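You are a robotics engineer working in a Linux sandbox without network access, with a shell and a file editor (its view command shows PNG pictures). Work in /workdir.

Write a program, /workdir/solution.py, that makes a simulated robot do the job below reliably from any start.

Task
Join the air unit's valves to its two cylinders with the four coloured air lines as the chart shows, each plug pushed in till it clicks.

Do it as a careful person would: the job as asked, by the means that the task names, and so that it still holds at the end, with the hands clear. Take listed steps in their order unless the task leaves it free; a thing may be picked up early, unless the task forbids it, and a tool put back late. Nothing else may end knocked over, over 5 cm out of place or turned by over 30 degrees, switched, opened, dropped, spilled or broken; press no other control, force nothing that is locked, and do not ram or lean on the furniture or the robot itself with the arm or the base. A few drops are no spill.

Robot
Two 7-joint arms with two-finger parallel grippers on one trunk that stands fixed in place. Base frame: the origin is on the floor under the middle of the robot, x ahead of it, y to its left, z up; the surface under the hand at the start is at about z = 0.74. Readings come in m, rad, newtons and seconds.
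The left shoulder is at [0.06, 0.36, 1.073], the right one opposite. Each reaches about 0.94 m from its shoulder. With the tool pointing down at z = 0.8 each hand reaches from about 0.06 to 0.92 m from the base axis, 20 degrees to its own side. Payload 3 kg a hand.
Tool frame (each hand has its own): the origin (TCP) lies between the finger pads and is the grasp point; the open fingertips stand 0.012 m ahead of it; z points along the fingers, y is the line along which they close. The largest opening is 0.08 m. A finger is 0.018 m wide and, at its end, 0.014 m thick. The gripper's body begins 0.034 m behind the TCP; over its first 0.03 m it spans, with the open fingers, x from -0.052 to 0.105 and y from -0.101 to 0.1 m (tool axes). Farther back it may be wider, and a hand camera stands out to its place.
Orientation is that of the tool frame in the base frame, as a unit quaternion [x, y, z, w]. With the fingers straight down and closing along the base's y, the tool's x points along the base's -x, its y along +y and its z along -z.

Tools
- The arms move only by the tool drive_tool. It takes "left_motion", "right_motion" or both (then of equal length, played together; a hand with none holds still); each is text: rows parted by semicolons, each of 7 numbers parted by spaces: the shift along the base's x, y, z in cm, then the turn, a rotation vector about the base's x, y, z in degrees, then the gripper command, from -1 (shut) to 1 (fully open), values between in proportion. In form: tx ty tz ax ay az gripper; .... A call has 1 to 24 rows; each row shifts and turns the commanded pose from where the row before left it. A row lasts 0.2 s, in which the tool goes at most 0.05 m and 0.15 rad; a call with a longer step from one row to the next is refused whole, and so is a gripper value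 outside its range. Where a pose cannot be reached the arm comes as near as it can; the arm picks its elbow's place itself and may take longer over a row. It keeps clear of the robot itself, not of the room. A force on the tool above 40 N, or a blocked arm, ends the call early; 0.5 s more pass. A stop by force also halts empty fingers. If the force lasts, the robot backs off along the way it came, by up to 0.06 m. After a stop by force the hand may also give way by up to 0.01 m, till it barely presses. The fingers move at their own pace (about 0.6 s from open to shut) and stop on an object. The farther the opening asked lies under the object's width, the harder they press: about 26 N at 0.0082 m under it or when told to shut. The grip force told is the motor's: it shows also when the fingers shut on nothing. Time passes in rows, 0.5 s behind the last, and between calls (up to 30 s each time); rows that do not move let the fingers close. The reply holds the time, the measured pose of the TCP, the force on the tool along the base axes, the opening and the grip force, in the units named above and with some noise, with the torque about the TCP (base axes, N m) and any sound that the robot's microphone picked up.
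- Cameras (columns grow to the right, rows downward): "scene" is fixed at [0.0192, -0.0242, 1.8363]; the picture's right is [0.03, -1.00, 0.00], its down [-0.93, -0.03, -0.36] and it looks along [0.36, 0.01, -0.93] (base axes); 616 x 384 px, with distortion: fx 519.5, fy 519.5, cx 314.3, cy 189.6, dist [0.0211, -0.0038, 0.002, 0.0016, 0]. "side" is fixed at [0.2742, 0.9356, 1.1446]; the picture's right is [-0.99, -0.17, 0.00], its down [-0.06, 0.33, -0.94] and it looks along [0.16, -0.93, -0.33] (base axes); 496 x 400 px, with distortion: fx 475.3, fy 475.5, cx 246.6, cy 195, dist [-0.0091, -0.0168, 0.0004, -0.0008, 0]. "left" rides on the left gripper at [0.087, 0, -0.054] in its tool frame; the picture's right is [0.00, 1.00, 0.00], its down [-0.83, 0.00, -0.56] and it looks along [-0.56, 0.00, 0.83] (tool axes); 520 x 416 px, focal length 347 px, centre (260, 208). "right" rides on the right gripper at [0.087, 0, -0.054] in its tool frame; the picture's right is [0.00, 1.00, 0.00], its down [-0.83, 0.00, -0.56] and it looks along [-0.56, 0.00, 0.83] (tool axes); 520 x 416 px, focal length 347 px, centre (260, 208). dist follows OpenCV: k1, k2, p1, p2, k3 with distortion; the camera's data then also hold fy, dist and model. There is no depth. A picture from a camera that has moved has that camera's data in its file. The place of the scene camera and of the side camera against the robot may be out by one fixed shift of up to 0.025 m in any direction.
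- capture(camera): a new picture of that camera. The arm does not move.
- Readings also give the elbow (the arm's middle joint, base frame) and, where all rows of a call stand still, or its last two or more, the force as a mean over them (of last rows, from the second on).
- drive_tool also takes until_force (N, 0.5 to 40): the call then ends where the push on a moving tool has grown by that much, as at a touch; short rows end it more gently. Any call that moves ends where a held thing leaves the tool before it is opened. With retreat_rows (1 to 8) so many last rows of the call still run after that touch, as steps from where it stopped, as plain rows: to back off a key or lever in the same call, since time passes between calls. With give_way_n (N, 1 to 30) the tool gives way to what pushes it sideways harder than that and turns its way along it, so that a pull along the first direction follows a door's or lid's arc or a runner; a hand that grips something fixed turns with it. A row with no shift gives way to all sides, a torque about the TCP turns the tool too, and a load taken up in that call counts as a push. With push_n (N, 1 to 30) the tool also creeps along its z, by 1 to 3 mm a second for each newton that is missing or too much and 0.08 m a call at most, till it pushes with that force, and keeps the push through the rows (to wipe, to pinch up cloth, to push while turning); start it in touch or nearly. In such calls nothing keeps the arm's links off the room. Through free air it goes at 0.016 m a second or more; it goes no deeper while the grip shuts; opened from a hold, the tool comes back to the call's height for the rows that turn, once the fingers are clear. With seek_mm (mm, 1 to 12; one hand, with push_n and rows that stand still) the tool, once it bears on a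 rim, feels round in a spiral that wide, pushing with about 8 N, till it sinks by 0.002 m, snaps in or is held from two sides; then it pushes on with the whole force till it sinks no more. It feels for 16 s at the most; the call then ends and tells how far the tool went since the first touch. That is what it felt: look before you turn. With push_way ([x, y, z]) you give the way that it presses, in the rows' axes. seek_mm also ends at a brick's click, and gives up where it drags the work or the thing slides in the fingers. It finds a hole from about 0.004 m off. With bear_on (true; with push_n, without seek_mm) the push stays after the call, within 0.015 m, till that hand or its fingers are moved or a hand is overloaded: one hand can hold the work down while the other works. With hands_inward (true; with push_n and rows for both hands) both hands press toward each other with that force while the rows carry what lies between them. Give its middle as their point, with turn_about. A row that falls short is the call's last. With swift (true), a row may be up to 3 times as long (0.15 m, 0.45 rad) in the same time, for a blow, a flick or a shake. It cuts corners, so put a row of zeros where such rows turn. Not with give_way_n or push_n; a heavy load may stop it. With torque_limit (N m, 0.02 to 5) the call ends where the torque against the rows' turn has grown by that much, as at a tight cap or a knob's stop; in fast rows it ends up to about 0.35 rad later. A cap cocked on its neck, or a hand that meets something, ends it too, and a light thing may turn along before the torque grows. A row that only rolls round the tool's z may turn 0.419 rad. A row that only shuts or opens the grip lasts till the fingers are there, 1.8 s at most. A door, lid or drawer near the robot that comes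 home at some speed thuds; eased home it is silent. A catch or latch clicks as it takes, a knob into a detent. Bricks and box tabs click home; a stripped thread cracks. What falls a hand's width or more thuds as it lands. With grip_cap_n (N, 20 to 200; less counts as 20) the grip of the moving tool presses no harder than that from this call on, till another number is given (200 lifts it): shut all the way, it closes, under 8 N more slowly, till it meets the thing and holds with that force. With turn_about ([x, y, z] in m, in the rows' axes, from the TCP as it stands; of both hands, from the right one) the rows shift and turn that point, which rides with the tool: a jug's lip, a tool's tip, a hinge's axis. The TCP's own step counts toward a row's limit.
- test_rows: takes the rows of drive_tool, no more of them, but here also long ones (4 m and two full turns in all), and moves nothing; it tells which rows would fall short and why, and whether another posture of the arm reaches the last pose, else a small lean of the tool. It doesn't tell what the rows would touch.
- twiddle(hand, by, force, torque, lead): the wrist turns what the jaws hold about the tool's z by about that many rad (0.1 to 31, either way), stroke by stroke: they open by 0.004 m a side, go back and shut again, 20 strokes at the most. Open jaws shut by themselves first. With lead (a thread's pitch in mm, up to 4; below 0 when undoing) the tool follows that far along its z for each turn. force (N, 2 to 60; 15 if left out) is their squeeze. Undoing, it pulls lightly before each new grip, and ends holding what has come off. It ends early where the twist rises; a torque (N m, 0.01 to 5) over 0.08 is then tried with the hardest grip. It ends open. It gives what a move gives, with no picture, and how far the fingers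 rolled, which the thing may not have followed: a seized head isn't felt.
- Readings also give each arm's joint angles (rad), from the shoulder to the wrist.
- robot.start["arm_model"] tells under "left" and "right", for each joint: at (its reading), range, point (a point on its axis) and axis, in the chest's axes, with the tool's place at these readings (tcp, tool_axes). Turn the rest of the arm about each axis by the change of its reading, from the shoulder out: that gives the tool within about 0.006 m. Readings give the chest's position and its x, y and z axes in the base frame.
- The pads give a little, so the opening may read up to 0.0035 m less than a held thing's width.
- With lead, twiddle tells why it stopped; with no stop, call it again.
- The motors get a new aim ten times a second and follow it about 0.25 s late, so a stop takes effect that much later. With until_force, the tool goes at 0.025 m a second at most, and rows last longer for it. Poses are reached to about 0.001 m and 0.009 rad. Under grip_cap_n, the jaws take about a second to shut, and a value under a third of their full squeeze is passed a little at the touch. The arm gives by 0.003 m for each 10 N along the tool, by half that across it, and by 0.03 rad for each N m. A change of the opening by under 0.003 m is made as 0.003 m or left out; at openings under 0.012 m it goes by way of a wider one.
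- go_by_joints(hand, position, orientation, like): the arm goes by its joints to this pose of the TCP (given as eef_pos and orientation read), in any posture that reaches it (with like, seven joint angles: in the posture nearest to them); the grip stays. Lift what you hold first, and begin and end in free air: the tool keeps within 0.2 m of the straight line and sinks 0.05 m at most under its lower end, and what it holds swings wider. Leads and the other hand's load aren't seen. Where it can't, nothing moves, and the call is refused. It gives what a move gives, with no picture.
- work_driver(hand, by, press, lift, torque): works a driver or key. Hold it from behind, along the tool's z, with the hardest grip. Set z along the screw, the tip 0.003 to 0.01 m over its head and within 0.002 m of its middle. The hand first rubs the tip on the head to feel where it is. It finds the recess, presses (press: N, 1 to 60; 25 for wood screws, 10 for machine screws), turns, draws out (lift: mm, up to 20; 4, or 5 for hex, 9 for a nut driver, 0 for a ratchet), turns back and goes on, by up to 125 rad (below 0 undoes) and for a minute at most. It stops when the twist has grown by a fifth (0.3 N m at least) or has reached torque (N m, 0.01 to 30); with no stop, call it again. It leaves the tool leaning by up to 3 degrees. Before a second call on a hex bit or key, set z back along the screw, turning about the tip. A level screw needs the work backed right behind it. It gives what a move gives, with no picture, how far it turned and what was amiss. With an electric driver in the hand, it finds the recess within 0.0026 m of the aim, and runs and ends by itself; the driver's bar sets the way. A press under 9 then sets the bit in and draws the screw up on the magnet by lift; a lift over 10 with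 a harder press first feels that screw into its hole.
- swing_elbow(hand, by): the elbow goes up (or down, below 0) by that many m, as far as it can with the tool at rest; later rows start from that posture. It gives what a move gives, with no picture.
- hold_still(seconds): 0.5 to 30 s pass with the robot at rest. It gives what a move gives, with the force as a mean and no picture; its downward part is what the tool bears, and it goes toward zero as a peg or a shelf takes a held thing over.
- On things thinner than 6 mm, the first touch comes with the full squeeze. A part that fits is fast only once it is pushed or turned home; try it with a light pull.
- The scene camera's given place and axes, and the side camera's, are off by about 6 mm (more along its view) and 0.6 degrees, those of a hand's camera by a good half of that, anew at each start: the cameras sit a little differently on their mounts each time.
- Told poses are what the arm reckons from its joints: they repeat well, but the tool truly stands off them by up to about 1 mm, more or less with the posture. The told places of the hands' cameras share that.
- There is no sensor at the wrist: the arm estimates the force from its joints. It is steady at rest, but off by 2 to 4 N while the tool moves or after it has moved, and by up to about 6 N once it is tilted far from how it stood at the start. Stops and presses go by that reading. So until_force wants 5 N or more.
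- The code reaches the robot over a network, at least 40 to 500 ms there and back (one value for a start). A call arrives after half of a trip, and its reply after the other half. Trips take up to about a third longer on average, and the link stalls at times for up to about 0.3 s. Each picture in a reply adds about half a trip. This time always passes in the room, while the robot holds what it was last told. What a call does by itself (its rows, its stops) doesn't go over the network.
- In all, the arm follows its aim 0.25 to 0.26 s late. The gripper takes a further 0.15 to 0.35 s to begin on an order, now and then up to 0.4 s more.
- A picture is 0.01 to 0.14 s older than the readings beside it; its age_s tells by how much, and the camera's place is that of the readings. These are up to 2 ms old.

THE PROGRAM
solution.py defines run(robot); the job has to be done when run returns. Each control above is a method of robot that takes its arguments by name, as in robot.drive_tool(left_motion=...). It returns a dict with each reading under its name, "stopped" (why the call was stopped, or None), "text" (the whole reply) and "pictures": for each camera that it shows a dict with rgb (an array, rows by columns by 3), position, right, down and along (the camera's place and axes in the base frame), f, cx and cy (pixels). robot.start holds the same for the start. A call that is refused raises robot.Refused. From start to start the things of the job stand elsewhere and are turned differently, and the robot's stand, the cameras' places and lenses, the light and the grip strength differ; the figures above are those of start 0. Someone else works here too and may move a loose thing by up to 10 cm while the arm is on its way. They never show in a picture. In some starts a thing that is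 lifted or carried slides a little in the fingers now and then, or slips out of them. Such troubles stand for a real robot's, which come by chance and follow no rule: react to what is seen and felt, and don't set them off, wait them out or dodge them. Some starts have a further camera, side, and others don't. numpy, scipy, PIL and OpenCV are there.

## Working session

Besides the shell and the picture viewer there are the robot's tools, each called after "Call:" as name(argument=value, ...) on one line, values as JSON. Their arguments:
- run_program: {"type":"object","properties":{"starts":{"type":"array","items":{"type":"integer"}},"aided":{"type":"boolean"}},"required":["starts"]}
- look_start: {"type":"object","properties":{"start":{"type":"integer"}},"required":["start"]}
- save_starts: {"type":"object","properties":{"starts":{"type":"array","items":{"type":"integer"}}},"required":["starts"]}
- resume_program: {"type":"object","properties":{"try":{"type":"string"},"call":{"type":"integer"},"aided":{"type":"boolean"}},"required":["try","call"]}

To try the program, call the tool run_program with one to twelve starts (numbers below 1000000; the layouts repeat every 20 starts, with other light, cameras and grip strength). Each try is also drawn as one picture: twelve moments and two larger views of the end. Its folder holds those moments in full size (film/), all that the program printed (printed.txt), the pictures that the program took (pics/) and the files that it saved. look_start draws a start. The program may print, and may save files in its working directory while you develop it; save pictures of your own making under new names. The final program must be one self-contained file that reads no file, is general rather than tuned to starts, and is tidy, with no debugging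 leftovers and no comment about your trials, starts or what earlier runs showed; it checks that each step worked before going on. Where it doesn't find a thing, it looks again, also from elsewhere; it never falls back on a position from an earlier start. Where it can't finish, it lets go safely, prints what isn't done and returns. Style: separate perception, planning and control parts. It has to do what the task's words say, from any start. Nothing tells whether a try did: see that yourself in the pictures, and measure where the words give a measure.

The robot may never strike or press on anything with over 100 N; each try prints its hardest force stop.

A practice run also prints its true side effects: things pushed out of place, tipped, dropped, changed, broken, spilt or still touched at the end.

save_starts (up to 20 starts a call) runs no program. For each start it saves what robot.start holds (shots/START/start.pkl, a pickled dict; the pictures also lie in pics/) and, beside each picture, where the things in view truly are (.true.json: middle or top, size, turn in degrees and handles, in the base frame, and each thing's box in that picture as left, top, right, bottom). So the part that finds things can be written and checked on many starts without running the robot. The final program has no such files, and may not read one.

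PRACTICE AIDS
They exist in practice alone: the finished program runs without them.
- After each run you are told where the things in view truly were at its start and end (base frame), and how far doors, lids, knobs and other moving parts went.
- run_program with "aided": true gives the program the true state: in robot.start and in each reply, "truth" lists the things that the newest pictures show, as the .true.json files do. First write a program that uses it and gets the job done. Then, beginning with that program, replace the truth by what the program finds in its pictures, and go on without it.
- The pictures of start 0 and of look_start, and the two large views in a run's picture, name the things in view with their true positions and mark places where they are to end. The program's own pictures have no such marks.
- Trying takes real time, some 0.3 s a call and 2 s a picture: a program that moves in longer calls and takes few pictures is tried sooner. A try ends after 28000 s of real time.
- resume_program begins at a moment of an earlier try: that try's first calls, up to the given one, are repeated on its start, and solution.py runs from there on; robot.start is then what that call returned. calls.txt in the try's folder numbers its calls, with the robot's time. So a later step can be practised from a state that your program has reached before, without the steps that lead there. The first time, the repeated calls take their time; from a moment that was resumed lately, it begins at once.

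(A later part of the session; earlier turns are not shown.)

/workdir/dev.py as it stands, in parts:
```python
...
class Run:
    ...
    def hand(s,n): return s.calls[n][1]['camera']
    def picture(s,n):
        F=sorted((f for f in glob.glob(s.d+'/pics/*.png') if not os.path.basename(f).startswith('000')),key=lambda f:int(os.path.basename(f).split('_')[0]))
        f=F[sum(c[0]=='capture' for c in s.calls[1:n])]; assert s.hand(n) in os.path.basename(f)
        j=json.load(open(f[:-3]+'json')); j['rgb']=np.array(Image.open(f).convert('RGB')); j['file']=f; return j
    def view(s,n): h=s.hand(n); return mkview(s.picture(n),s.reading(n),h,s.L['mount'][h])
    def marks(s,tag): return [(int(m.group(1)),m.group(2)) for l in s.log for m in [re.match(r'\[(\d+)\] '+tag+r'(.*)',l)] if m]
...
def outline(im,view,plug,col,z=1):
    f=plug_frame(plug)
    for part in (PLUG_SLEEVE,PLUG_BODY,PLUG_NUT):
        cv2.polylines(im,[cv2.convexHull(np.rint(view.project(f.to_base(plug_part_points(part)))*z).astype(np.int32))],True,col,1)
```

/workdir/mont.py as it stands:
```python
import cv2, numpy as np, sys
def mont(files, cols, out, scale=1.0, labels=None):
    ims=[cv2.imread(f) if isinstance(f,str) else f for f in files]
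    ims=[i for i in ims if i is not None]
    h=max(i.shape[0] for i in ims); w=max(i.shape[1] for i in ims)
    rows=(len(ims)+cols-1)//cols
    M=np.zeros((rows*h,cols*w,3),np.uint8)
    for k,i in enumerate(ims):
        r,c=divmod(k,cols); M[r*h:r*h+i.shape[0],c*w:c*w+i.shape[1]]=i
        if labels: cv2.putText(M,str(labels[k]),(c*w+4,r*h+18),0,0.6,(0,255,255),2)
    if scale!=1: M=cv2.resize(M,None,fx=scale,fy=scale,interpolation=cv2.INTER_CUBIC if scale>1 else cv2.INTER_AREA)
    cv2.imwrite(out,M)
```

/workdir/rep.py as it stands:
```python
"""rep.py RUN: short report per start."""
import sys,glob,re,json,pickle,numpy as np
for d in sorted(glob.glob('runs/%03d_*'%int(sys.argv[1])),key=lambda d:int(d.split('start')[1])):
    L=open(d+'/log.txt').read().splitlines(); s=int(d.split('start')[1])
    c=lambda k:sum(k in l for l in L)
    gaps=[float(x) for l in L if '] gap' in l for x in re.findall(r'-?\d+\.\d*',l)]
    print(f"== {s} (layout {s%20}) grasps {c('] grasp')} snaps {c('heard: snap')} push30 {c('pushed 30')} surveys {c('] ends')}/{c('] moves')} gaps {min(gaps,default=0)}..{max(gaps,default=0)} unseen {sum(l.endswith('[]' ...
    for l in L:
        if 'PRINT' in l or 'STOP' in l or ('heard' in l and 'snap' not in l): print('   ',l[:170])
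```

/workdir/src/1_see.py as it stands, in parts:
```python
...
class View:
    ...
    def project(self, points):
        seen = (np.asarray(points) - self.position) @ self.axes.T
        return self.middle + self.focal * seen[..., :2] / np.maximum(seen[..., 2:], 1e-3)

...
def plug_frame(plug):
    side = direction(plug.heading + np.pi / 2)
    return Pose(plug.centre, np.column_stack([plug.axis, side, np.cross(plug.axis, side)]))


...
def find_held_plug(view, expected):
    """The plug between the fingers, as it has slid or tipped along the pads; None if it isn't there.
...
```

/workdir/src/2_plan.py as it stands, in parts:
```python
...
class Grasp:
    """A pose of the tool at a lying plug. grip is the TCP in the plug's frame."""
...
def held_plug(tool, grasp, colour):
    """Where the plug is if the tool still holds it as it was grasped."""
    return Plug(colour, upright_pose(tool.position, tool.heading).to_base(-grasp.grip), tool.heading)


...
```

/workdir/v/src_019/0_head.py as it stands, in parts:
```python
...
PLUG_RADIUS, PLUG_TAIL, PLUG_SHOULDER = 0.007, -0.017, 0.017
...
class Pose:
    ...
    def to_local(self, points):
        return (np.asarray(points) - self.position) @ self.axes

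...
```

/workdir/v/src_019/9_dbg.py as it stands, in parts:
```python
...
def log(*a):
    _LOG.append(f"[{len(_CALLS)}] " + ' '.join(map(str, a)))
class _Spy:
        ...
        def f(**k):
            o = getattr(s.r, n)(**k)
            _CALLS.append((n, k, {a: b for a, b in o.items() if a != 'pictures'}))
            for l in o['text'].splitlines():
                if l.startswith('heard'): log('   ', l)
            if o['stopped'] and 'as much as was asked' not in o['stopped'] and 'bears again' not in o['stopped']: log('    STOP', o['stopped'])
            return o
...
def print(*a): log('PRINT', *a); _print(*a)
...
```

```bash
cd /workdir && python3 rep.py 021; cat runs/021_start205/log.txt | cut -c1-260
```

```text
== 203 (layout 3) grasps 8 snaps 8 push30 0 surveys 8/8 gaps 0.2..2.0 unseen 0
    [208] PRINT All four lines are joined as the chart shows.
== 204 (layout 4) grasps 8 snaps 8 push30 0 surveys 8/8 gaps -0.3..1.8 unseen 2
    [210] PRINT All four lines are joined as the chart shows.
== 205 (layout 5) grasps 14 snaps 8 push30 2 surveys 27/27 gaps -1.1..4.1 unseen 1
    [185] PRINT Setback: the yellow plug has slid between the fingers
    [214] PRINT Setback: the yellow plug has slid between the fingers
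    [242] PRINT Setback: the yellow plug has slid between the fingers
    [299] PRINT Setback: the left hand ended 0.011 m short (no stop was told)
    [307] PRINT The plug has come out of 2A
    [320] PRINT Setback: the fingers are 0.0000 m apart, which is not a tube's width
    [337] PRINT Setback: from close by, the yellow plug is not where it can be taken
    [347] PRINT Setback: from close by, the yellow plug is not where it can be taken
    [360]     STOP stopped in row 4 (right hand): the force on the tool passed its limit at 40 N (the readings are from after the stop); the commanded pose is now the measure
    [420]     STOP stopped in row 3 (right hand): the force on the tool passed its limit at 40 N (the readings are from after the stop); the commanded pose is now the measure
    [439] PRINT Setback: the yellow plug has slid between the fingers
    [464] PRINT Setback: the yellow plug has slid between the fingers
    [501]     STOP stopped in row 1 (right hand): the force on the tool passed its limit at 40 N (the readings are from after the stop); the commanded pose is now the measure
    [583] PRINT All four lines are joined as the chart shows.
== 207 (layout 7) grasps 10 snaps 8 push30 1 surveys 10/10 gaps 0.5..1.4 unseen 1
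    [100] PRINT Setback: the left hand ended 0.009 m short (no stop was told)
    [199] PRINT Setback: the yellow plug has slid between the fingers
    [265] PRINT All four lines are joined as the chart shows.
== 209 (layout 9) grasps 9 snaps 8 push30 0 surveys 9/9 gaps -0.2..2.6 unseen 1
    [140] PRINT Setback: the left hand ended 0.067 m short (no stop was told)
    [221] PRINT All four lines are joined as the chart shows.
== 210 (layout 10) grasps 8 snaps 8 push30 0 surveys 8/8 gaps 0.1..1.2 unseen 1
    [208] PRINT All four lines are joined as the chart shows.
== 211 (layout 11) grasps 8 snaps 8 push30 0 surveys 8/8 gaps -1.3..2.5 unseen 2
    [207] PRINT All four lines are joined as the chart shows.
== 212 (layout 12) grasps 9 snaps 8 push30 1 surveys 9/9 gaps -1.1..3.1 unseen 2
    [177] PRINT Setback: the left hand ended 0.012 m short (no stop was told)
    [243] PRINT All four lines are joined as the chart shows.
== 214 (layout 14) grasps 8 snaps 8 push30 0 surveys 8/8 gaps 0.2..1.5 unseen 1
    [210] PRINT All four lines are joined as the chart shows.
== 215 (layout 15) grasps 8 snaps 8 push30 0 surveys 8/8 gaps 0.2..1.7 unseen 1
    [209] PRINT All four lines are joined as the chart shows.
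== 216 (layout 16) grasps 10 snaps 8 push30 0 surveys 10/10 gaps -0.2..1.2 unseen 1
    [25] PRINT Setback: the green plug has slid between the fingers
    [74]     STOP stopped in row 6 (left hand): the held thing left the tool; the commanded pose is now the measured one
    [74] PRINT Setback: the left hand ended 0.076 m short (stopped in row 6 (left hand): the held thing left the tool; the commanded pose is now the measured one)
    [258] PRINT All four lines are joined as the chart shows.
== 217 (layout 17) grasps 9 snaps 8 push30 0 surveys 9/9 gaps -0.5..1.2 unseen 1
    [95] PRINT Setback: the blue plug has slid between the fingers
    [231] PRINT All four lines are joined as the chart shows.
[8] unit [0.4474 0.09   0.736 ] -> [0.4433 0.0894 0.7384] -0.48 [0, 1, 2, 3, 4, 5, 6, 7]
[10] chart [0.324 0.035 0.   ] -3 {'red': (3, 0), 'yellow': (4, 7), 'green': (5, 6), 'blue': (2, 1)}
[13] ends {'red': [(0.061, 0.426, 22), (0.044, 0.466, 21)], 'yellow': [(-0.046, 0.31, -4), (-0.042, 0.354, -7)], 'green': [(0.129, -0.362, 24), (0.146, -0.402, 24)], 'blue': [(0.152, -0.262, -3), (0.154, -0.218, -4)]}
[13] moves [('green', 'right', False, 5, 3.9), ('green', 'right', False, 5, 4.4), ('blue', 'right', False, 2, 4.5), ('blue', 'left', False, 2, 4.6)]
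[15] grasp green moved [3.8 4.8] skew 0 lean 6 open 0.026 cost 0.0 clear 0.0422
[18] down False [ 0.7 -0.3  0.5]
[25] held (array([-0.3,  0. , -0.6]), 0.0)
[27] touch [-7.1  0.8  0. ] 0 True
[28]     heard: snap
[28] pushed 22 [-0.4  0.7  0.2] 1
[36] gap 5 [1.5]
[39] ends {'red': [(0.06, 0.425, 22), (0.044, 0.467, 22)], 'yellow': [(-0.046, 0.31, -5), (-0.042, 0.354, -8)], 'green': [(-0.144, -0.173, -68)], 'blue': [(0.152, -0.261, -5), (0.154, -0.218, -5)]}
[39] moves [('green', 'left', False, 6, 0.9), ('green', 'right', False, 6, 1.0), ('blue', 'right', False, 2, 4.6), ('blue', 'left', False, 2, 4.6)]
[41] grasp green moved [1.7 0.4] skew 0 lean 6 open 0.026 cost 0.0 clear 0.0428
[44] down False [ 0.6  0.7 -0.2]
[47] held (array([-0.3,  0. , -0.9]), 1.0)
[49] touch [-10.6   0.1  -1.1] 0 True
[50] pushed 22 [-10.1  -0.1  -1.3] 0
[51]     heard: snap
[51] pushed 30 [3.6 0.3 0.7] 1
[59] gap 5 [0.5]
[59] gap 6 [-0.5]
[62] ends {'red': [(0.06, 0.425, 22), (0.045, 0.467, 22)], 'yellow': [(-0.046, 0.31, -6), (-0.042, 0.354, -6)], 'blue': [(0.152, -0.262, -4), (0.154, -0.218, -4)]}
[62] moves [('blue', 'right', False, 2, 4.5), ('blue', 'left', False, 2, 4.6), ('yellow', 'left', False, 7, 4.6), ('blue', 'right', False, 2, 4.9)]
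[64] grasp blue moved [3.1 4.7] skew 12 lean 6 open 0.03 cost 0.21 clear 0.0076
[67] down False [ 0.4 -0.2 -0.3]
[74] held (array([-0.4,  0. , -1.1]), 1.5)
[76] touch [-6.   0.3  0.1] 0 True
[77]     heard: snap
[77] pushed 22 [-0.7  0.8  0.2] 1
[85] gap 2 [2.2]
[85] gap 5 [1.8]
[88] ends {'red': [(0.06, 0.425, 22), (0.044, 0.466, 21)], 'yellow': [(-0.046, 0.31, -4), (-0.042, 0.355, -7)], 'blue': [(-0.159, 0.187, 73)]}
[88] moves [('blue', 'right', False, 1, 1.2), ('yellow', 'left', False, 4, 5.0), ('yellow', 'left', False, 4, 5.4), ('yellow', 'left', False, 4, 5.9)]
[90] grasp blue moved [-2.6 -0.6] skew 0 lean 6 open 0.026 cost 0.0 clear 0.0567
[93] down False [ 0.2  0.3 -0.1]
[96] held (array([-0.6, -0. , -1.1]), -0.5)
[98] touch [-8.8  0.9  0.2] 0 True
[99]     heard: snap
[99] pushed 22 [-2.   0.8  0.3] 1
[107] gap 1 [3.2]
[107] gap 2 [2.9]
[110] ends {'red': [(0.061, 0.426, 22), (0.044, 0.466, 21)], 'yellow': [(-0.046, 0.31, -5), (-0.042, 0.355, -7)]}
[110] moves [('red', 'left', False, 3, 3.9), ('red', 'left', False, 3, 4.3), ('yellow', 'left', False, 7, 4.7), ('red', 'left', False, 3, 4.9)]
[112] grasp red moved [-1.4 -2.1] skew 0 lean 6 open 0.026 cost 0.0 clear 0.077
[115] down False [ 0.6 -0.3  0.3]
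[122] held (array([-0.3,  0. , -0.5]), 0.0)
[124] touch [-10.8   0.4  -0. ] 0 True
[125]     heard: snap
[125] pushed 22 [ 0.1  0.5 -0.3] 1
[133] gap 1 [2.]
[133] gap 2 [1.1]
[133] gap 3 [0.9]
[133] gap 5 [-0.3]
[136] ends {'red': [(-0.142, 0.202, 76)], 'yellow': [(-0.046, 0.31, -5), (-0.042, 0.354, -6)]}
[136] moves [('red', 'right', False, 0, 1.3), ('red', 'left', False, 0, 3.0), ('yellow', 'left', False, 4, 4.1), ('yellow', 'left', False, 4, 4.6)]
[138] grasp red moved [-2.8 -1.1] skew 0 lean 6 open 0.026 cost 0.0 clear 0.019
[141] down False [0.3 0.2 0.1]
[144] held (array([-0.3, -0. , -0.4]), -1.0)
[146] touch [-9.6  0.7 -0.2] 0 True
[147]     heard: snap
[147] pushed 22 [-3.1  0.7  0. ] 1
[155] gap 0 [4.1]
[155] gap 1 [3.6]
[159] down False [ 0.5  0.1 -0.2]
[169] gap 0 [2.4]
[169] gap 1 [1.3]
[173] ends {'yellow': [(-0.046, 0.311, -5), (-0.042, 0.354, -6)]}
[173] moves [('yellow', 'left', False, 4, 4.2), ('yellow', 'left', False, 4, 4.6), ('yellow', 'left', False, 7, 4.8), ('yellow', 'left', False, 4, 5.1)]
[175] grasp yellow moved [-1.3 -1.8] skew 0 lean 6 open 0.026 cost 0.0 clear 0.045
[178] down False [ 0.3 -0.3 -0.3]
[185] held None
[185] PRINT Setback: the yellow plug has slid between the fingers
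[198] gap 0 [2.1]
[198] gap 1 [1.2]
[198] gap 2 [0.1]
[198] gap 3 [-0.2]
[198] gap 5 [1.5]
[198] gap 6 [1.2]
[202] ends {'yellow': [(-0.15, -0.183, -49), (-0.152, -0.011, 0)]}
[202] moves [('yellow', 'right', False, 4, 2.8), ('yellow', 'right', False, 4, 3.2), ('yellow', 'left', False, 7, 3.4), ('yellow', 'right', False, 7, 3.5)]
[204] grasp yellow moved [1.9 1. ] skew 0 lean 6 open 0.026 cost 0.0 clear 0.0647
[207] down False [-0.1  0.2  0. ]
[214] held (array([-2.1, -0. , -2.7]), -10.0)
[214] PRINT Setback: the yellow plug has slid between the fingers
[227] gap 0 [2.4]
[227] gap 1 [1.4]
[227] gap 2 [0.3]
[227] gap 3 [0.3]
[227] gap 5 [1.1]
[227] gap 6 [0.8]
[230] ends {'yellow': [(-0.152, -0.169, -46), (-0.143, -0.014, -9)]}
[230] moves [('yellow', 'right', False, 4, 2.8), ('yellow', 'left', False, 7, 3.4), ('yellow', 'right', False, 7, 3.5), ('yellow', 'left', False, 4, 2.9)]
[232] grasp yellow moved [1.8 1.2] skew 0 lean 6 open 0.026 cost 0.0 clear 0.059
[235] down False [-0.  -0.   0.4]
[242] held (array([-2.3, -0. , -3.2]), -11.0)
[242] PRINT Setback: the yellow plug has slid between the fingers
[255] gap 0 [2.3]
[255] gap 1 [1.5]
[255] gap 2 [0.5]
[255] gap 3 [0.2]
[255] gap 5 [1.]
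[255] gap 6 [0.9]
[259] ends {'yellow': [(-0.148, -0.174, -44), (-0.152, -0.012, -14)]}
[259] moves [('yellow', 'left', False, 7, 3.4), ('yellow', 'right', False, 7, 3.5), ('yellow', 'left', False, 4, 2.9), ('yellow', 'left', False, 7, 3.9)]
[261] grasp yellow moved [1.8 1.3] skew 0 lean 6 open 0.026 cost 0.0 clear 0.0233
[264] down False [ 0.1 -0.7 -0.3]
[271] held (array([-0.5, -0. , -0.8]), -0.5)
[273] touch [-9.3 -0.  -0.1] 0 True
[274]     heard: snap
[274] pushed 22 [ 1.9 -0.   0.4] 1
[282] gap 6 [-0.2]
[282] gap 7 [-0.9]
[286] ends {'yellow': [(-0.135, -0.022, 73)]}
[286] moves [('yellow', 'left', False, 4, 1.4), ('yellow', 'right', False, 4, 1.6), ('yellow', 'left', False, None, 10.3), ('yellow', 'right', False, None, 10.4)]
[288] grasp yellow moved [1.9 2.6] skew -36 lean 6 open 0.042 cost 0.63 clear 0.0114
[291] down False [-0.   0.1  0.4]
[294] held (array([-0.6, -0. , -0. ]), -4.0)
[296] touch [-2.  -0.2  0.1] 0 True
[297] pushed 22 [ 3.9  0.1 -0.6] 0
[298] pushed 30 [ 4.   0.1 -0.6] 0
[299] PRINT Setback: the left hand ended 0.011 m short (no stop was told)
[307] gap 2 [0.9]
[307] gap 3 [0.9]
[307] gap 4 []
[307] PRINT The plug has come out of 2A
[307] gap 5 [-0.3]
[307] gap 6 [-1.]
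[312] gap 0 [2.3]
[312] gap 1 [1.4]
[312] gap 2 [0.5]
[312] gap 3 [0.3]
[312] gap 5 [1.4]
[312] gap 6 [1.]
[312] gap 7 [0.9]
[315] ends {'yellow': [(-0.03, -0.027, 22)]}
[315] moves [('yellow', 'left', 2, 3.3), ('yellow', 'right', 2, 3.4), ('yellow', 'right', 4, 4.4), ('yellow', 'left', 2, 4.8)]
[319] down True [-0.3  0.3  1.8]
[320] pinch yellow [-0.082 -0.058  0.012] 6 [-0.161 -0.043  0.016] 20 rest 0.048 opening 0.0
[320] PRINT Setback: the fingers are 0.0000 m apart, which is not a tube's width
[331] gap 0 [2.5]
[331] gap 1 [1.5]
[331] gap 2 [0.5]
[331] gap 3 [0.4]
[331] gap 5 [1.2]
[331] gap 6 [0.9]
[331] gap 7 [0.8]
[335] ends {'yellow': [(-0.059, -0.038, 28)]}
[335] moves [('yellow', 'left', False, 4, 3.0), ('yellow', 'right', False, 4, 3.2), ('yellow', 'left', False, None, 11.9), ('yellow', 'right', False, None, 12.1)]
[337] PRINT Setback: from close by, the yellow plug is not where it can be taken
[342] gap 0 [2.2]
[342] gap 1 [1.2]
[342] gap 2 [0.2]
[342] gap 3 [0.1]
[342] gap 5 [1.2]
[342] gap 6 [1.]
[342] gap 7 [0.9]
[345] ends {'yellow': [(-0.059, -0.039, 29)]}
[345] moves [('yellow', 'right', False, 4, 3.4), ('yellow', 'left', False, 4, 3.2), ('yellow', 'left', False, None, 12.2), ('yellow', 'right', False, None, 12.3)]
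[347] PRINT Setback: from close by, the yellow plug is not where it can be taken
[352] gap 0 [2.2]
[352] gap 1 [1.2]
[352] gap 2 [0.2]
[352] gap 3 [0.1]
[352] gap 5 [1.2]
[352] gap 6 [0.9]
[352] gap 7 [0.7]
[356] ends {'yellow': [(-0.059, -0.038, 29)]}
[356] moves [('yellow', 'right', 3, 1.9), ('yellow', 'right', 3, 2.0), ('yellow', 'right', 3, 2.4), ('yellow', 'left', 3, 2.4)]
[360]     STOP stopped in row 4 (right hand): the force on the tool passed its limit at 40 N (the readings are from after the stop); the commanded pose is now the measured one
[360] down True [0.4 0.3 1.9]
[361] pinch yellow [-0.125 -0.091  0.012] 40 [-0.165 -0.074  0.016] 63 rest 0.076 opening 0.0033
[371] ends {'yellow': [(-0.117, -0.011, 72)]}
[371] moves [('yellow', 'right', 2, 2.0), ('yellow', 'right', 2, 2.0), ('yellow', 'left', 2, 1.9), ('yellow', 'left', 2, 1.9)]
[375] down True [-0.4 -0.5  1.9]
[376] pinch yellow [-0.138 -0.065  0.012] 34 [-0.161 -0.043  0.016] 20 rest 0.048 opening 0.0033
[386] ends {'yellow': [(-0.109, -0.023, 60)]}
[386] moves [('yellow', 'left', 1, 1.7), ('yellow', 'left', 1, 1.7), ('yellow', 'left', 1, 1.8), ('yellow', 'left', 1, 1.8)]
[390] down True [-0.5 -0.6  2. ]
[391] pinch yellow [-0.131 -0.06   0.012] 30 [-0.152 -0.032  0.016] 20 rest 0.034 opening 0.0033
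[401] ends {'yellow': [(-0.118, -0.031, 60)]}
[401] moves [('yellow', 'right', 4, 2.3), ('yellow', 'right', 4, 2.3), ('yellow', 'left', 3, 2.3), ('yellow', 'left', 4, 2.4)]
[405] down True [0.1 0.3 1.9]
[406] pinch yellow [-0.171 -0.125  0.012] 58 [-0.177 -0.094  0.016] 79 rest 0.108 opening 0.0033
[416] ends {'yellow': [(-0.156, 0.009, 96)]}
[416] moves [('yellow', 'right', 1, 1.3), ('yellow', 'right', 1, 1.3), ('yellow', 'right', False, 4, 0.9), ('yellow', 'left', 1, 1.1)]
[420]     STOP stopped in row 3 (right hand): the force on the tool passed its limit at 40 N (the readings are from after the stop); the commanded pose is now the measured one
[420] down True [-0.3 -0.1  1.8]
[421] pinch yellow [-0.155 -0.035  0.012] 80 [-0.182 -0.032  0.016] 50 rest 0.034 opening 0.0033
[431] ends {'yellow': [(-0.153, -0.004, 89)]}
[431] moves [('yellow', 'right', False, 4, 0.9), ('yellow', 'left', False, 4, 1.2), ('yellow', 'left', 1, 1.7), ('yellow', 'right', 1, 1.9)]
[433] grasp yellow moved [-0.4  1.9] skew 0 lean 6 open 0.026 cost 0.0 clear 0.0147
[436] down False [-0.1 -0.1  0. ]
[439] held (array([-2.3,  0. , -3. ]), -11.5)
[439] PRINT Setback: the yellow plug has slid between the fingers
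[452] gap 0 [2.2]
[452] gap 1 [1.2]
[452] gap 2 [0.3]
[452] gap 3 [0.1]
[452] gap 5 [1.1]
[452] gap 6 [0.4]
[452] gap 7 [0.5]
[456] ends {'yellow': [(-0.161, -0.008, 39)]}
[456] moves [('yellow', 'left', False, 4, 0.7), ('yellow', 'left', 1, 1.1), ('yellow', 'right', 1, 1.3), ('yellow', 'left', 2, 1.3)]
[458] grasp yellow moved [1.3 3.4] skew 0 lean 6 open 0.026 cost 0.0 clear 0.0375
[461] down False [-0.1  0.1 -0.5]
[464] held None
[464] PRINT Setback: the yellow plug has slid between the fingers
[477] gap 0 [2.1]
[477] gap 1 [1.2]
[477] gap 2 [0.2]
[477] gap 3 [-0.]
[477] gap 5 [1.6]
[477] gap 6 [1.]
[477] gap 7 [1.]
[481] ends {'yellow': [(-0.16, -0.008, 38)]}
[481] moves [('yellow', 'left', 1, 1.1), ('yellow', 'right', 1, 1.3), ('yellow', 'left', 2, 1.3), ('yellow', 'left', 2, 1.4)]
[485] down True [0.1 0.2 2.1]
[486] pinch yellow [-0.186 -0.04   0.012] -88 [-0.182 -0.032  0.016] -130 rest 0.034 opening 0.003
[496] ends {'yellow': [(-0.143, -0.01, 50)]}
[496] moves [('yellow', 'right', 1, 1.8), ('yellow', 'left', 4, 2.5), ('yellow', 'right', 1, 1.9), ('yellow', 'right', 1, 1.9)]
[500] down False [ 0.  -0.   1.7]
[501]     STOP stopped in row 1 (right hand): the force on the tool passed its limit at 40 N (the readings are from after the stop); the commanded pose is now the measured one
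[501] pinch yellow [-0.165 -0.047  0.012] 110 [-0.182 -0.032  0.016] 80 rest 0.034 opening 0.0033
[511] ends {'yellow': [(-0.157, 0.004, 75)]}
[511] moves [('yellow', 'left', 2, 1.4), ('yellow', 'right', 2, 1.5), ('yellow', 'left', 2, 1.9), ('yellow', 'left', 2, 1.9)]
[515] down True [-0.6 -0.8  2.1]
[516] pinch yellow [-0.171 -0.049  0.012] -88 [-0.191 -0.043  0.016] -130 rest 0.048 opening 0.003
[527] ends {'yellow': [(-0.15, -0.009, 50)]}
[527] moves [('yellow', 'right', 2, 1.6), ('yellow', 'left', 4, 2.5), ('yellow', 'left', 4, 2.6), ('yellow', 'right', 2, 2.0)]
[531] down True [0.5 0.5 2. ]
[532] pinch yellow [-0.174 -0.054  0.012] 82 [-0.193 -0.046  0.016] 51 rest 0.052 opening 0.0033
[544] ends {'yellow': [(-0.154, -0.016, 47)]}
[544] moves [('yellow', 'left', 3, 2.3), ('yellow', 'left', 4, 2.5), ('yellow', 'left', 4, 2.6), ('yellow', 'left', 3, 2.8)]
[548] down True [ 0.1 -0.7  1.9]
[549] pinch yellow [-0.187 -0.12   0.012] -98 [-0.18  -0.094  0.016] -103 rest 0.104 opening 0.003
[559] ends {'yellow': [(-0.117, -0.006, 35)]}
[559] moves [('yellow', 'left', False, 4, 1.0), ('yellow', 'right', False, 4, 1.2), ('yellow', 'left', 1, 1.7), ('yellow', 'left', 1, 1.7)]
[561] grasp yellow moved [2.9 2.8] skew -24 lean 6 open 0.035 cost 0.42 clear 0.0205
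[564] down False [ 0.5 -0.2 -0.4]
[567] held (array([-2. ,  0. , -2.4]), -9.5)
[569] touch [-5.8 -0.  -0.1] 0 True
[570]     heard: snap
[570] pushed 22 [5.6 0.4 0.1] 1
[578] gap 2 [1.2]
[578] gap 3 [1.1]
[578] gap 4 [0.5]
[578] gap 5 [-0.]
[578] gap 6 [-1.1]
[581] gap 0 [2.3]
[581] gap 1 [1.3]
[581] gap 2 [0.4]
[581] gap 3 [0.2]
[581] gap 4 [1.5]
[581] gap 5 [1.6]
[581] gap 6 [0.9]
[581] gap 7 [0.8]
[583] PRINT All four lines are joined as the chart shows.
```

```bash
cd /workdir && cat dev.py pm.py; ls runs/021_start205/pics | head -20; python3 - <<'E'
import pickle,numpy as np
for s,i in ((205,299),(207,100),(209,140),(212,177)):
    C=pickle.load(open(f'runs/021_start{s}/log.pkl','rb'))['calls']
    print('==',s)
    for k in range(i-4,i):
        n,a,o=C[k]
        print(k+1,n,{x:(y if not isinstance(y,str) else len(y.split(';'))) for x,y in a.items()},np.round(o['left_eef_pos'],3),np.round(o['left_joint angles'],2),np.round(o['left_contact_force'],1))
        print('     ',[l[:300] for l in o['text'].splitlines() if not l.startswith(('left_','right_','chest','time','truth'))])
E
```

```text
import glob,pickle,numpy as np
src=''.join(open(f).read() for f in sorted(glob.glob('/workdir/src/[0-3]_*.py')))
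exec(compile(src,'src','exec'))
def tool_of(l,h): return Pose(np.array(l[h+'_eef_pos']),Rotation.from_quat(l[h+'_orientation']).as_matrix())
def mkview(p,l,h,e=np.zeros(4)): return View(p,tool_of(l,h),l[h+'_opening'],e)
def survey(s):
    L=pickle.load(open(f'/workdir/runs/007_start{s}/log.pkl','rb'))
    E={}
    for h in HANDS: E[h]=find_mount_error([mkview(r['pictures'][h],l,h) for n,hh,r,l in L if n in('start','B') and hh in (h,None)])
    return E,{(n,h):(mkview(r['pictures'][h],l,h,E[h]),r['truth']) for n,h,r,l in L[1:]}
import json,re,os
from PIL import Image
class Run:
    def __init__(s,d):
        s.d=d if os.path.isdir(d) else sorted(glob.glob('/workdir/runs/'+d+'*'))[0]
        s.L=pickle.load(open(s.d+'/log.pkl','rb')); s.calls=[None]+s.L['calls']; s.log=open(s.d+'/log.txt').read().splitlines()
        s.unit=Unit(upright_pose(*s.L['unit'])); c=s.L['chart']; s.chart=c and Chart(upright_pose(c[0],c[1]),c[2])
    def reading(s,n):
        while s.calls[n][0]=='capture' or 'left_eef_pos' not in s.calls[n][2]: n-=1
        return s.calls[n][2]
    def hand(s,n): return s.calls[n][1]['camera']
    def picture(s,n):
        F=sorted((f for f in glob.glob(s.d+'/pics/*.png') if not os.path.basename(f).startswith('000')),key=lambda f:int(os.path.basename(f).split('_')[0]))
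        f=F[sum(c[0]=='capture' for c in s.calls[1:n])]; assert s.hand(n) in os.path.basename(f)
        j=json.load(open(f[:-3]+'json')); j['rgb']=np.array(Image.open(f).convert('RGB')); j['file']=f; return j
    def view(s,n): h=s.hand(n); return mkview(s.picture(n),s.reading(n),h,s.L['mount'][h])
    def marks(s,tag): return [(int(m.group(1)),m.group(2)) for l in s.log for m in [re.match(r'\[(\d+)\] '+tag+r'(.*)',l)] if m]
    def true_plugs(s,n):
        out=[]
        for t in s.calls[n][2].get('truth',[]):
            if 'tube plug' in t['name']:
                h=np.radians(t['yaw']+90); p=np.radians(t['tilt']-90); out.append(Plug(t['name'].split()[0],np.array(t['centre'])-0.0065*direction(h,p),h,p))
        return out
def outline(im,view,plug,col,z=1):
    f=plug_frame(plug)
    for part in (PLUG_SLEEVE,PLUG_BODY,PLUG_NUT):
        cv2.polylines(im,[cv2.convexHull(np.rint(view.project(f.to_base(plug_part_points(part)))*z).astype(np.int32))],True,col,1)
import sys; sys.path.insert(0,'/workdir')
from dev import *
from mont import mont
R=Run(sys.argv[1]); ns=[int(a) for a in sys.argv[2].split(',')]
ims=[];L=[]
for n in ns:
    while R.calls[n][0]!='capture': n-=1
    ims.append(R.picture(n)['file']); L.append(f'{n} {R.hand(n)}')
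mont(ims,int(sys.argv[3]) if len(sys.argv)>3 else 3,'/workdir/v/m.png',float(sys.argv[4]) if len(sys.argv)>4 else 1.0,L)
000_left.json
000_left.png
000_right.json
000_right.png
000_scene.json
000_scene.png
000_side.json
000_side.png
001_left.json
001_left.png
002_right.json
002_right.png
004_left.json
004_left.png
005_right.json
005_right.png
008_left.json
008_left.png
009_right.json
009_right.png
== 205
296 drive_tool {'left_motion': 11, 'until_force': 7} [0.426 0.07  0.789] [ 0.83  0.37 -0.19  2.55 -0.37  0.11  1.02] [-0.3  1.1  0.3]
      ["left joints allow a turn about the tool's z of: [5.236, -2.269]", "stopped in row 11 (left hand): the force on the tool changed by as much as was asked; the commanded pose now lies on the row's line, as far along as the tool got"]
297 drive_tool {'left_motion': 8, 'push_n': 22, 'push_way': [0.9999656347184464, -0.008290318578605856, 0.0]} [0.432 0.071 0.788] [ 0.81  0.38 -0.17  2.53 -0.35  0.12  1.  ] [-21.2   2.8   3.5]
      ["left joints allow a turn about the tool's z of: [5.236, -2.269]"]
298 drive_tool {'left_motion': 8, 'push_n': 30, 'push_way': [0.9999656347184464, -0.008290318578605856, 0.0]} [0.432 0.071 0.788] [ 0.8   0.38 -0.16  2.53 -0.35  0.13  0.99] [-28.9   2.2   4.7]
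      ["left joints allow a turn about the tool's z of: [5.236, -2.269]"]
299 drive_tool {'left_motion': 5} [0.418 0.07  0.789] [ 0.87  0.36 -0.21  2.57 -0.38  0.1   1.04] [ 2.2  1.  -0.6]
      ["left joints allow a turn about the tool's z of: [5.236, -2.269]"]
== 207
97 drive_tool {'left_motion': 11, 'until_force': 7} [0.568 0.217 0.788] [ 0.24  0.46  0.02  2.33 -0.11  0.27  0.37] [-1.7  0.8 -0.7]
      ["left joints allow a turn about the tool's z of: [4.712, -2.618]", "stopped in row 8 (left hand): the force on the tool changed by as much as was asked; the commanded pose now lies on the row's line, as far along as the tool got"]
98 drive_tool {'left_motion': 8, 'push_n': 22, 'push_way': [0.9999990957024205, -0.0013448398942879434, 0.0]} [0.575 0.218 0.787] [ 0.24  0.48  0.03  2.3  -0.11  0.3   0.36] [-21.2   5.8   6.6]
      ["left joints allow a turn about the tool's z of: [4.712, -2.618]"]
99 drive_tool {'left_motion': 8, 'push_n': 30, 'push_way': [0.9999990957024205, -0.0013448398942879434, 0.0]} [0.576 0.217 0.787] [ 0.24  0.48  0.03  2.29 -0.11  0.31  0.36] [-29.    6.9   8.7]
      ["left joints allow a turn about the tool's z of: [4.712, -2.618]"]
100 drive_tool {'left_motion': 5} [0.56  0.217 0.787] [ 0.25  0.45  0.02  2.35 -0.11  0.27  0.37] [-0.9  2.  -0.4]
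      ["left joints allow a turn about the tool's z of: [4.712, -2.618]"]
== 209Traceback (most recent call last):
  File "<stdin>", line 7, in <module>
KeyError: 'left_eef_pos'
```

```bash
cd /workdir && python3 - <<'E'
import pickle,numpy as np
for s,i in ((209,140),(212,177)):
    C=pickle.load(open(f'runs/021_start{s}/log.pkl','rb'))['calls']
    print('==',s)
    for k in range(i-4,i):
        n,a,o=C[k]
        if n=='capture': continue
        print(k+1,n,{x:(y if not isinstance(y,str) else len(y.split(';'))) for x,y in a.items()},np.round(o['left_eef_pos'],3),np.round(o['left_joint angles'],2),np.round(o['left_contact_force'],1))
        print('     ',[l[:300] for l in o['text'].splitlines() if not l.startswith(('left_','right_','chest','time','truth'))])
E
sed -n '/^\[88\]/,/^\[135\]/p' runs/021_start207/log.txt | cut -c1-200; grep -A22 -E '^\[13[0-9]\] ends' runs/021_start209/log.txt | cut -c1-200; grep -B12 -A22 -E '^\[177\]' runs/021_start212/log.txt | cut -c1-200; python3 pm.py 021_start205 185,214,242,294,439,464 3 1.0
```

```text
== 209
138 drive_tool {'left_motion': 12, 'right_motion': 12} [0.352 0.132 0.846] [ 0.25 -0.    0.42  2.79 -0.23  0.39  2.07] [1.1 0.9 1.1]
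      ["left joints allow a turn about the tool's z of: [6.283, 0.0]", "right joints allow a turn about the tool's z of: [3.665, -4.014]"]
140 drive_tool {'left_motion': 5} [0.352 0.132 0.846] [ 0.25 -0.    0.42  2.79 -0.23  0.39  2.07] [1.1 0.7 1.2]
      ['left hand out of reach, approached as far as the arm can: row 1 (row 1: joint 7 at its end (1 is at the shoulder); short by 0.025 m and 0.017 rad)', "left joints allow a turn about the tool's z of: [5.585, 0.0]"]
== 212
174 drive_tool {'left_motion': 11, 'until_force': 7} [ 0.415 -0.08   0.788] [-1.09 -1.09  2.04  2.09  1.29  0.81  0.18] [ 0.9 -0.2 -1.4]
      ["left joints allow a turn about the tool's z of: [4.538, -1.92]", "stopped in row 9 (left hand): the force on the tool changed by as much as was asked; the commanded pose now lies on the row's line, as far along as the tool got"]
175 drive_tool {'left_motion': 8, 'push_n': 22, 'push_way': [0.9999789991663511, 0.006480835305944197, 0.0]} [ 0.416 -0.08   0.788] [-1.11 -1.09  2.04  2.08  1.28  0.83  0.18] [-19.8   5.7   2.2]
      ["left joints allow a turn about the tool's z of: [4.538, -1.92]"]
176 drive_tool {'left_motion': 8, 'push_n': 30, 'push_way': [0.9999789991663511, 0.006480835305944197, 0.0]} [ 0.42  -0.08   0.788] [-1.12 -1.09  2.04  2.08  1.28  0.83  0.17] [-30.1   7.7   7.5]
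      ["left joints allow a turn about the tool's z of: [4.538, -1.92]"]
177 drive_tool {'left_motion': 5} [ 0.406 -0.08   0.788] [-1.07 -1.08  2.04  2.11  1.3   0.8   0.18] [1.  0.  0.7]
      ["left joints allow a turn about the tool's z of: [4.538, -1.92]"]
[137] ends {'red': [(-0.143, 0.193, 80)], 'yellow': [(0.004, 0.303, -21), (0.012, 0.358, -15)]}
[137] moves [('red', 'left', False, 0, 1.0), ('red', 'right', False, 0, 1.1), ('yellow', 'left', False, 4, 7.5), ('yellow', 'left', False, 4, 7.9)]
[139] grasp red moved [-1.2  0.1] skew -12 lean 6 open 0.03 cost 0.21 clear 0.0191
[140] PRINT Setback: the left hand ended 0.067 m short (no stop was told)
[145] gap 1 [1.1]
[145] gap 2 [0.4]
[145] gap 3 [0.1]
[145] gap 5 [1.4]
[145] gap 6 [1.2]
[148] ends {'red': [(-0.143, 0.193, 80)], 'yellow': [(0.004, 0.303, -21), (0.013, 0.358, -16)]}
[148] moves [('red', 'right', False, 0, 1.1), ('red', 'left', False, 0, 1.0), ('yellow', 'left', False, 4, 7.4), ('yellow', 'left', False, 4, 7.8)]
[150] grasp red moved [-1.  -1.1] skew 0 lean 6 open 0.026 cost 0.0 clear 0.0139
[153] down False [ 0.5 -0.1  0.3]
[156] held (array([-0.1,  0. , -0.2]), 0.5)
[158] touch [-9.7  0.7  0.2] 0 True
[159]     heard: snap
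[159] pushed 22 [-2.6  0.5  0.4] 1
[167] gap 0 [2.6]
[167] gap 1 [2.4]
[167] gap 2 []
[170] ends {'yellow': [(0.004, 0.303, -21), (0.013, 0.357, -16)]}
[170] moves [('yellow', 'left', False, 4, 4.5), ('yellow', 'left', False, 4, 4.9), ('yellow', 'left', False, 4, 5.4), ('yellow', 'left', False, 7, 5.4)]
[172] grasp yellow moved [-0.2 -1.1] skew 0 lean 6 open 0.026 cost 0.0 clear 0.0193
[147] pushed 22 [ 0.2 -0.   0.1] 1
[155] gap 0 [-0.]
[155] gap 1 [0.6]
[155] gap 2 [0.4]
[159] ends {'yellow': [(0.138, 0.288, 23), (0.156, 0.247, 23)]}
[159] moves [('yellow', 'left', False, 4, 4.8), ('yellow', 'right', False, 4, 4.8), ('yellow', 'left', False, 4, 5.2), ('yellow', 'right', False, 4, 5.3)]
[161] grasp yellow moved [3.3 0.1] skew -24 lean 6 open 0.035 cost 0.42 clear 0.0136
[164] down False [ 0.2 -0.1 -0.7]
[172] held (array([-1.2,  0. , -1.5]), -2.5)
[174] touch [-9.9 -0.3 -0. ] 0 True
[175] pushed 22 [-8.3 -0.3 -0.4] 0
[176] pushed 30 [-5.  -0.3 -0.5] 0
[177] PRINT Setback: the left hand ended 0.012 m short (no stop was told)
[190] gap 0 [0.5]
[190] gap 1 [0.9]
[190] gap 2 [1.1]
[190] gap 3 [1.4]
[190] gap 5 [0.1]
[190] gap 6 [1.3]
[193] ends {'yellow': [(-0.139, -0.131, -26), (-0.155, 0.037, 38)]}
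[193] moves [('yellow', 'right', False, 4, 2.6), ('yellow', 'right', False, 4, 3.1), ('yellow', 'right', False, 4, 3.6), ('yellow', 'left', False, 4, 3.2)]
[195] grasp yellow moved [3.3 0.8] skew 0 lean 6 open 0.026 cost 0.0 clear 0.0419
[198] down False [-0.3 -0.   0.3]
[205] held (array([-1.4,  0. , -1.3]), -6.5)
[207] touch [-4.1 -0.   0.3] 0 True
[208]     heard: snap
[208] pushed 22 [ 2.1 -0.2 -0.2] 1
[216] gap 2 [-0.7]
[216] gap 3 [-0.3]
[216] gap 4 [0.1]
[216] gap 5 [0.2]
[216] gap 6 [0.9]
[219] ends {'yellow': [(-0.19, -0.161, -85)]}
[219] moves [('yellow', 'left', False, 7, 1.3), ('yellow', 'left', False, None, 10.0), ('yellow', 'left', True, None, 10.1), ('yellow', 'right', True, None, 17.4)]
[221] grasp yellow moved [ 0.1 -0.7] skew 0 lean 6 open 0.026 cost 0.0 clear 0.0538
```

View /workdir/v/m.png

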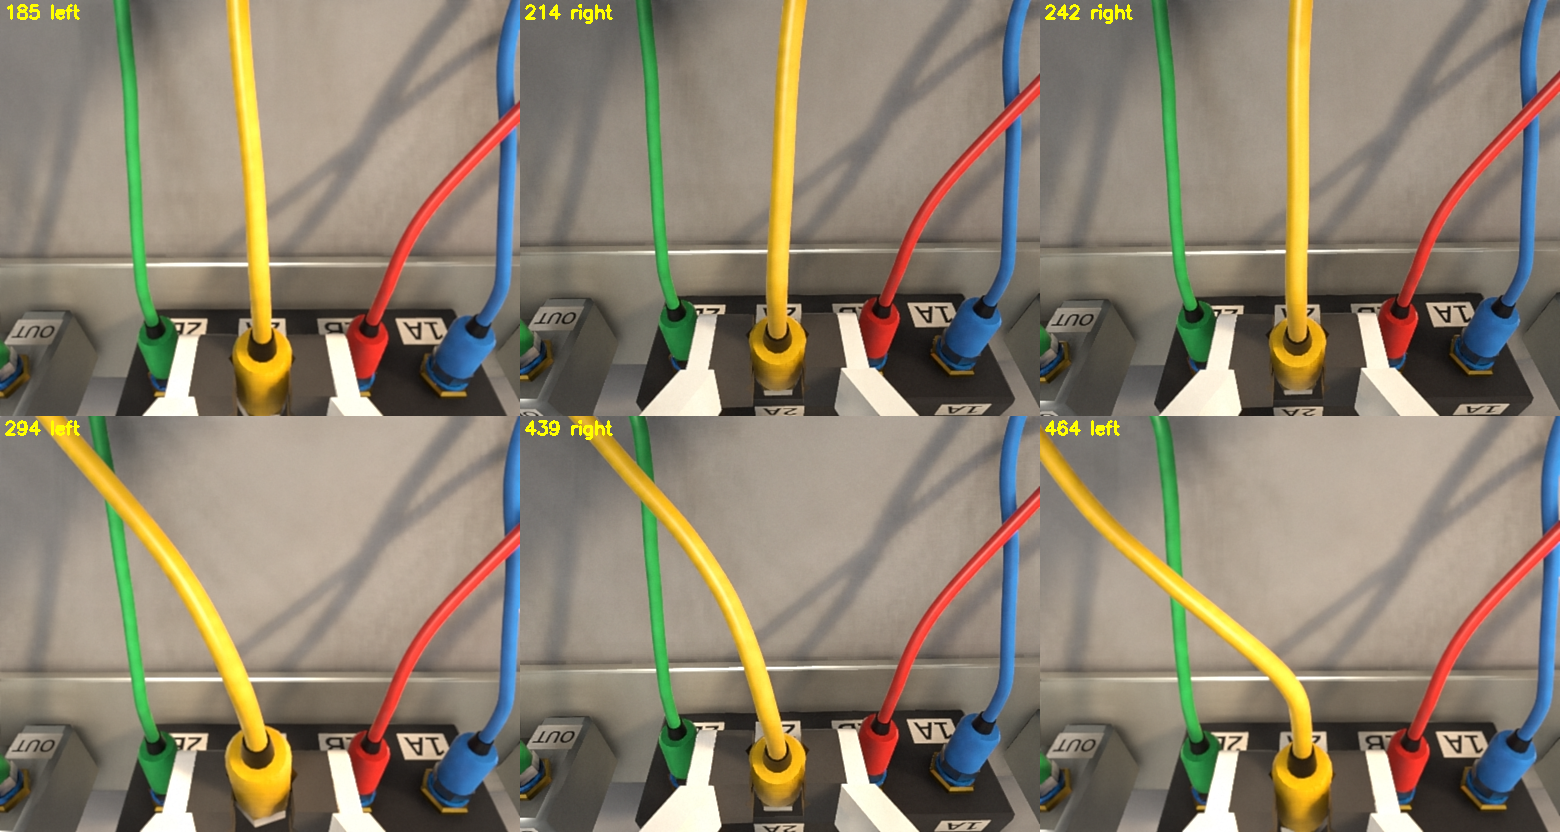

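```bash
cd /workdir && cat > t25.py <<'E'
import sys; sys.path.insert(0,'/workdir')
from dev import *
R=Run(sys.argv[1]); print({h:(e*1000).round(1) for h,e in R.L['mount'].items()})
tiles=[]
for n in map(int,sys.argv[2].split(',')):
    v=R.view(n); m=max((k,t) for k,t in R.marks('grasp') if k<n)[1].split()
    colour=m[0]; skew=np.radians(float(m[m.index('skew')+1])); lean=np.radians(float(m[m.index('lean')+1]))
    ft=0.012*np.cos(lean)+0.009*abs(np.sin(lean)); grip=np.array([0.012*skew**2-0.002,0,ft+0.0022-PLUG_RADIUS])
    g=Grasp(None,lean,grip,0,0); e=held_plug(v.tool,g,colour); f=find_held_plug(v,e)
    z=5; im=cv2.resize(R.picture(n)['rgb'],None,fx=z,fy=z,interpolation=cv2.INTER_CUBIC); im=cv2.copyMakeBorder(im,0,100,0,0,cv2.BORDER_CONSTANT)
    im2=im.copy()
    outline(im2,v,e,(255,0,255),z)
    if f: outline(im2,v,f,(0,255,255),z)
    c=int(v.project(e.centre)[0]*z)
    t=np.vstack([x[290*z:436*z,c-130:c+130] for x in (im,im2)]).copy(); cv2.putText(t,f'{n} {R.hand(n)}',(5,20),0,0.7,(255,255,255),2); tiles.append(t)
    print(n,R.hand(n),colour,round(v.opening,4),f and ((1000*(plug_frame(f).to_local(v.tool.position)-grip)).round(1),np.degrees(f.pitch).round(1)))
Image.fromarray(np.hstack(tiles)).save('v/m.png')
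E
python3 t25.py 021_start205 185,214,242,271,294,439,464,567
```

```text
{'left': array([-3.3, -0.2,  9.4,  1. ]), 'right': array([ -2.9,   2. ,   2.7, -10.5])}
185 left yellow 0.0129 None
214 right yellow 0.0129 (array([-2.1, -0. , -2.7]), np.float64(-10.0))
242 right yellow 0.0129 (array([-2.3, -0. , -3.2]), np.float64(-11.0))
271 left yellow 0.0129 (array([-0.5, -0. , -0.8]), np.float64(-0.5))
294 left yellow 0.0141 (array([-0.6, -0. , -0. ]), np.float64(-4.0))
439 right yellow 0.0129 (array([-2.3,  0. , -3. ]), np.float64(-11.5))
464 left yellow 0.0129 None
567 left yellow 0.0141 (array([-2. ,  0. , -2.4]), np.float64(-9.5))
```

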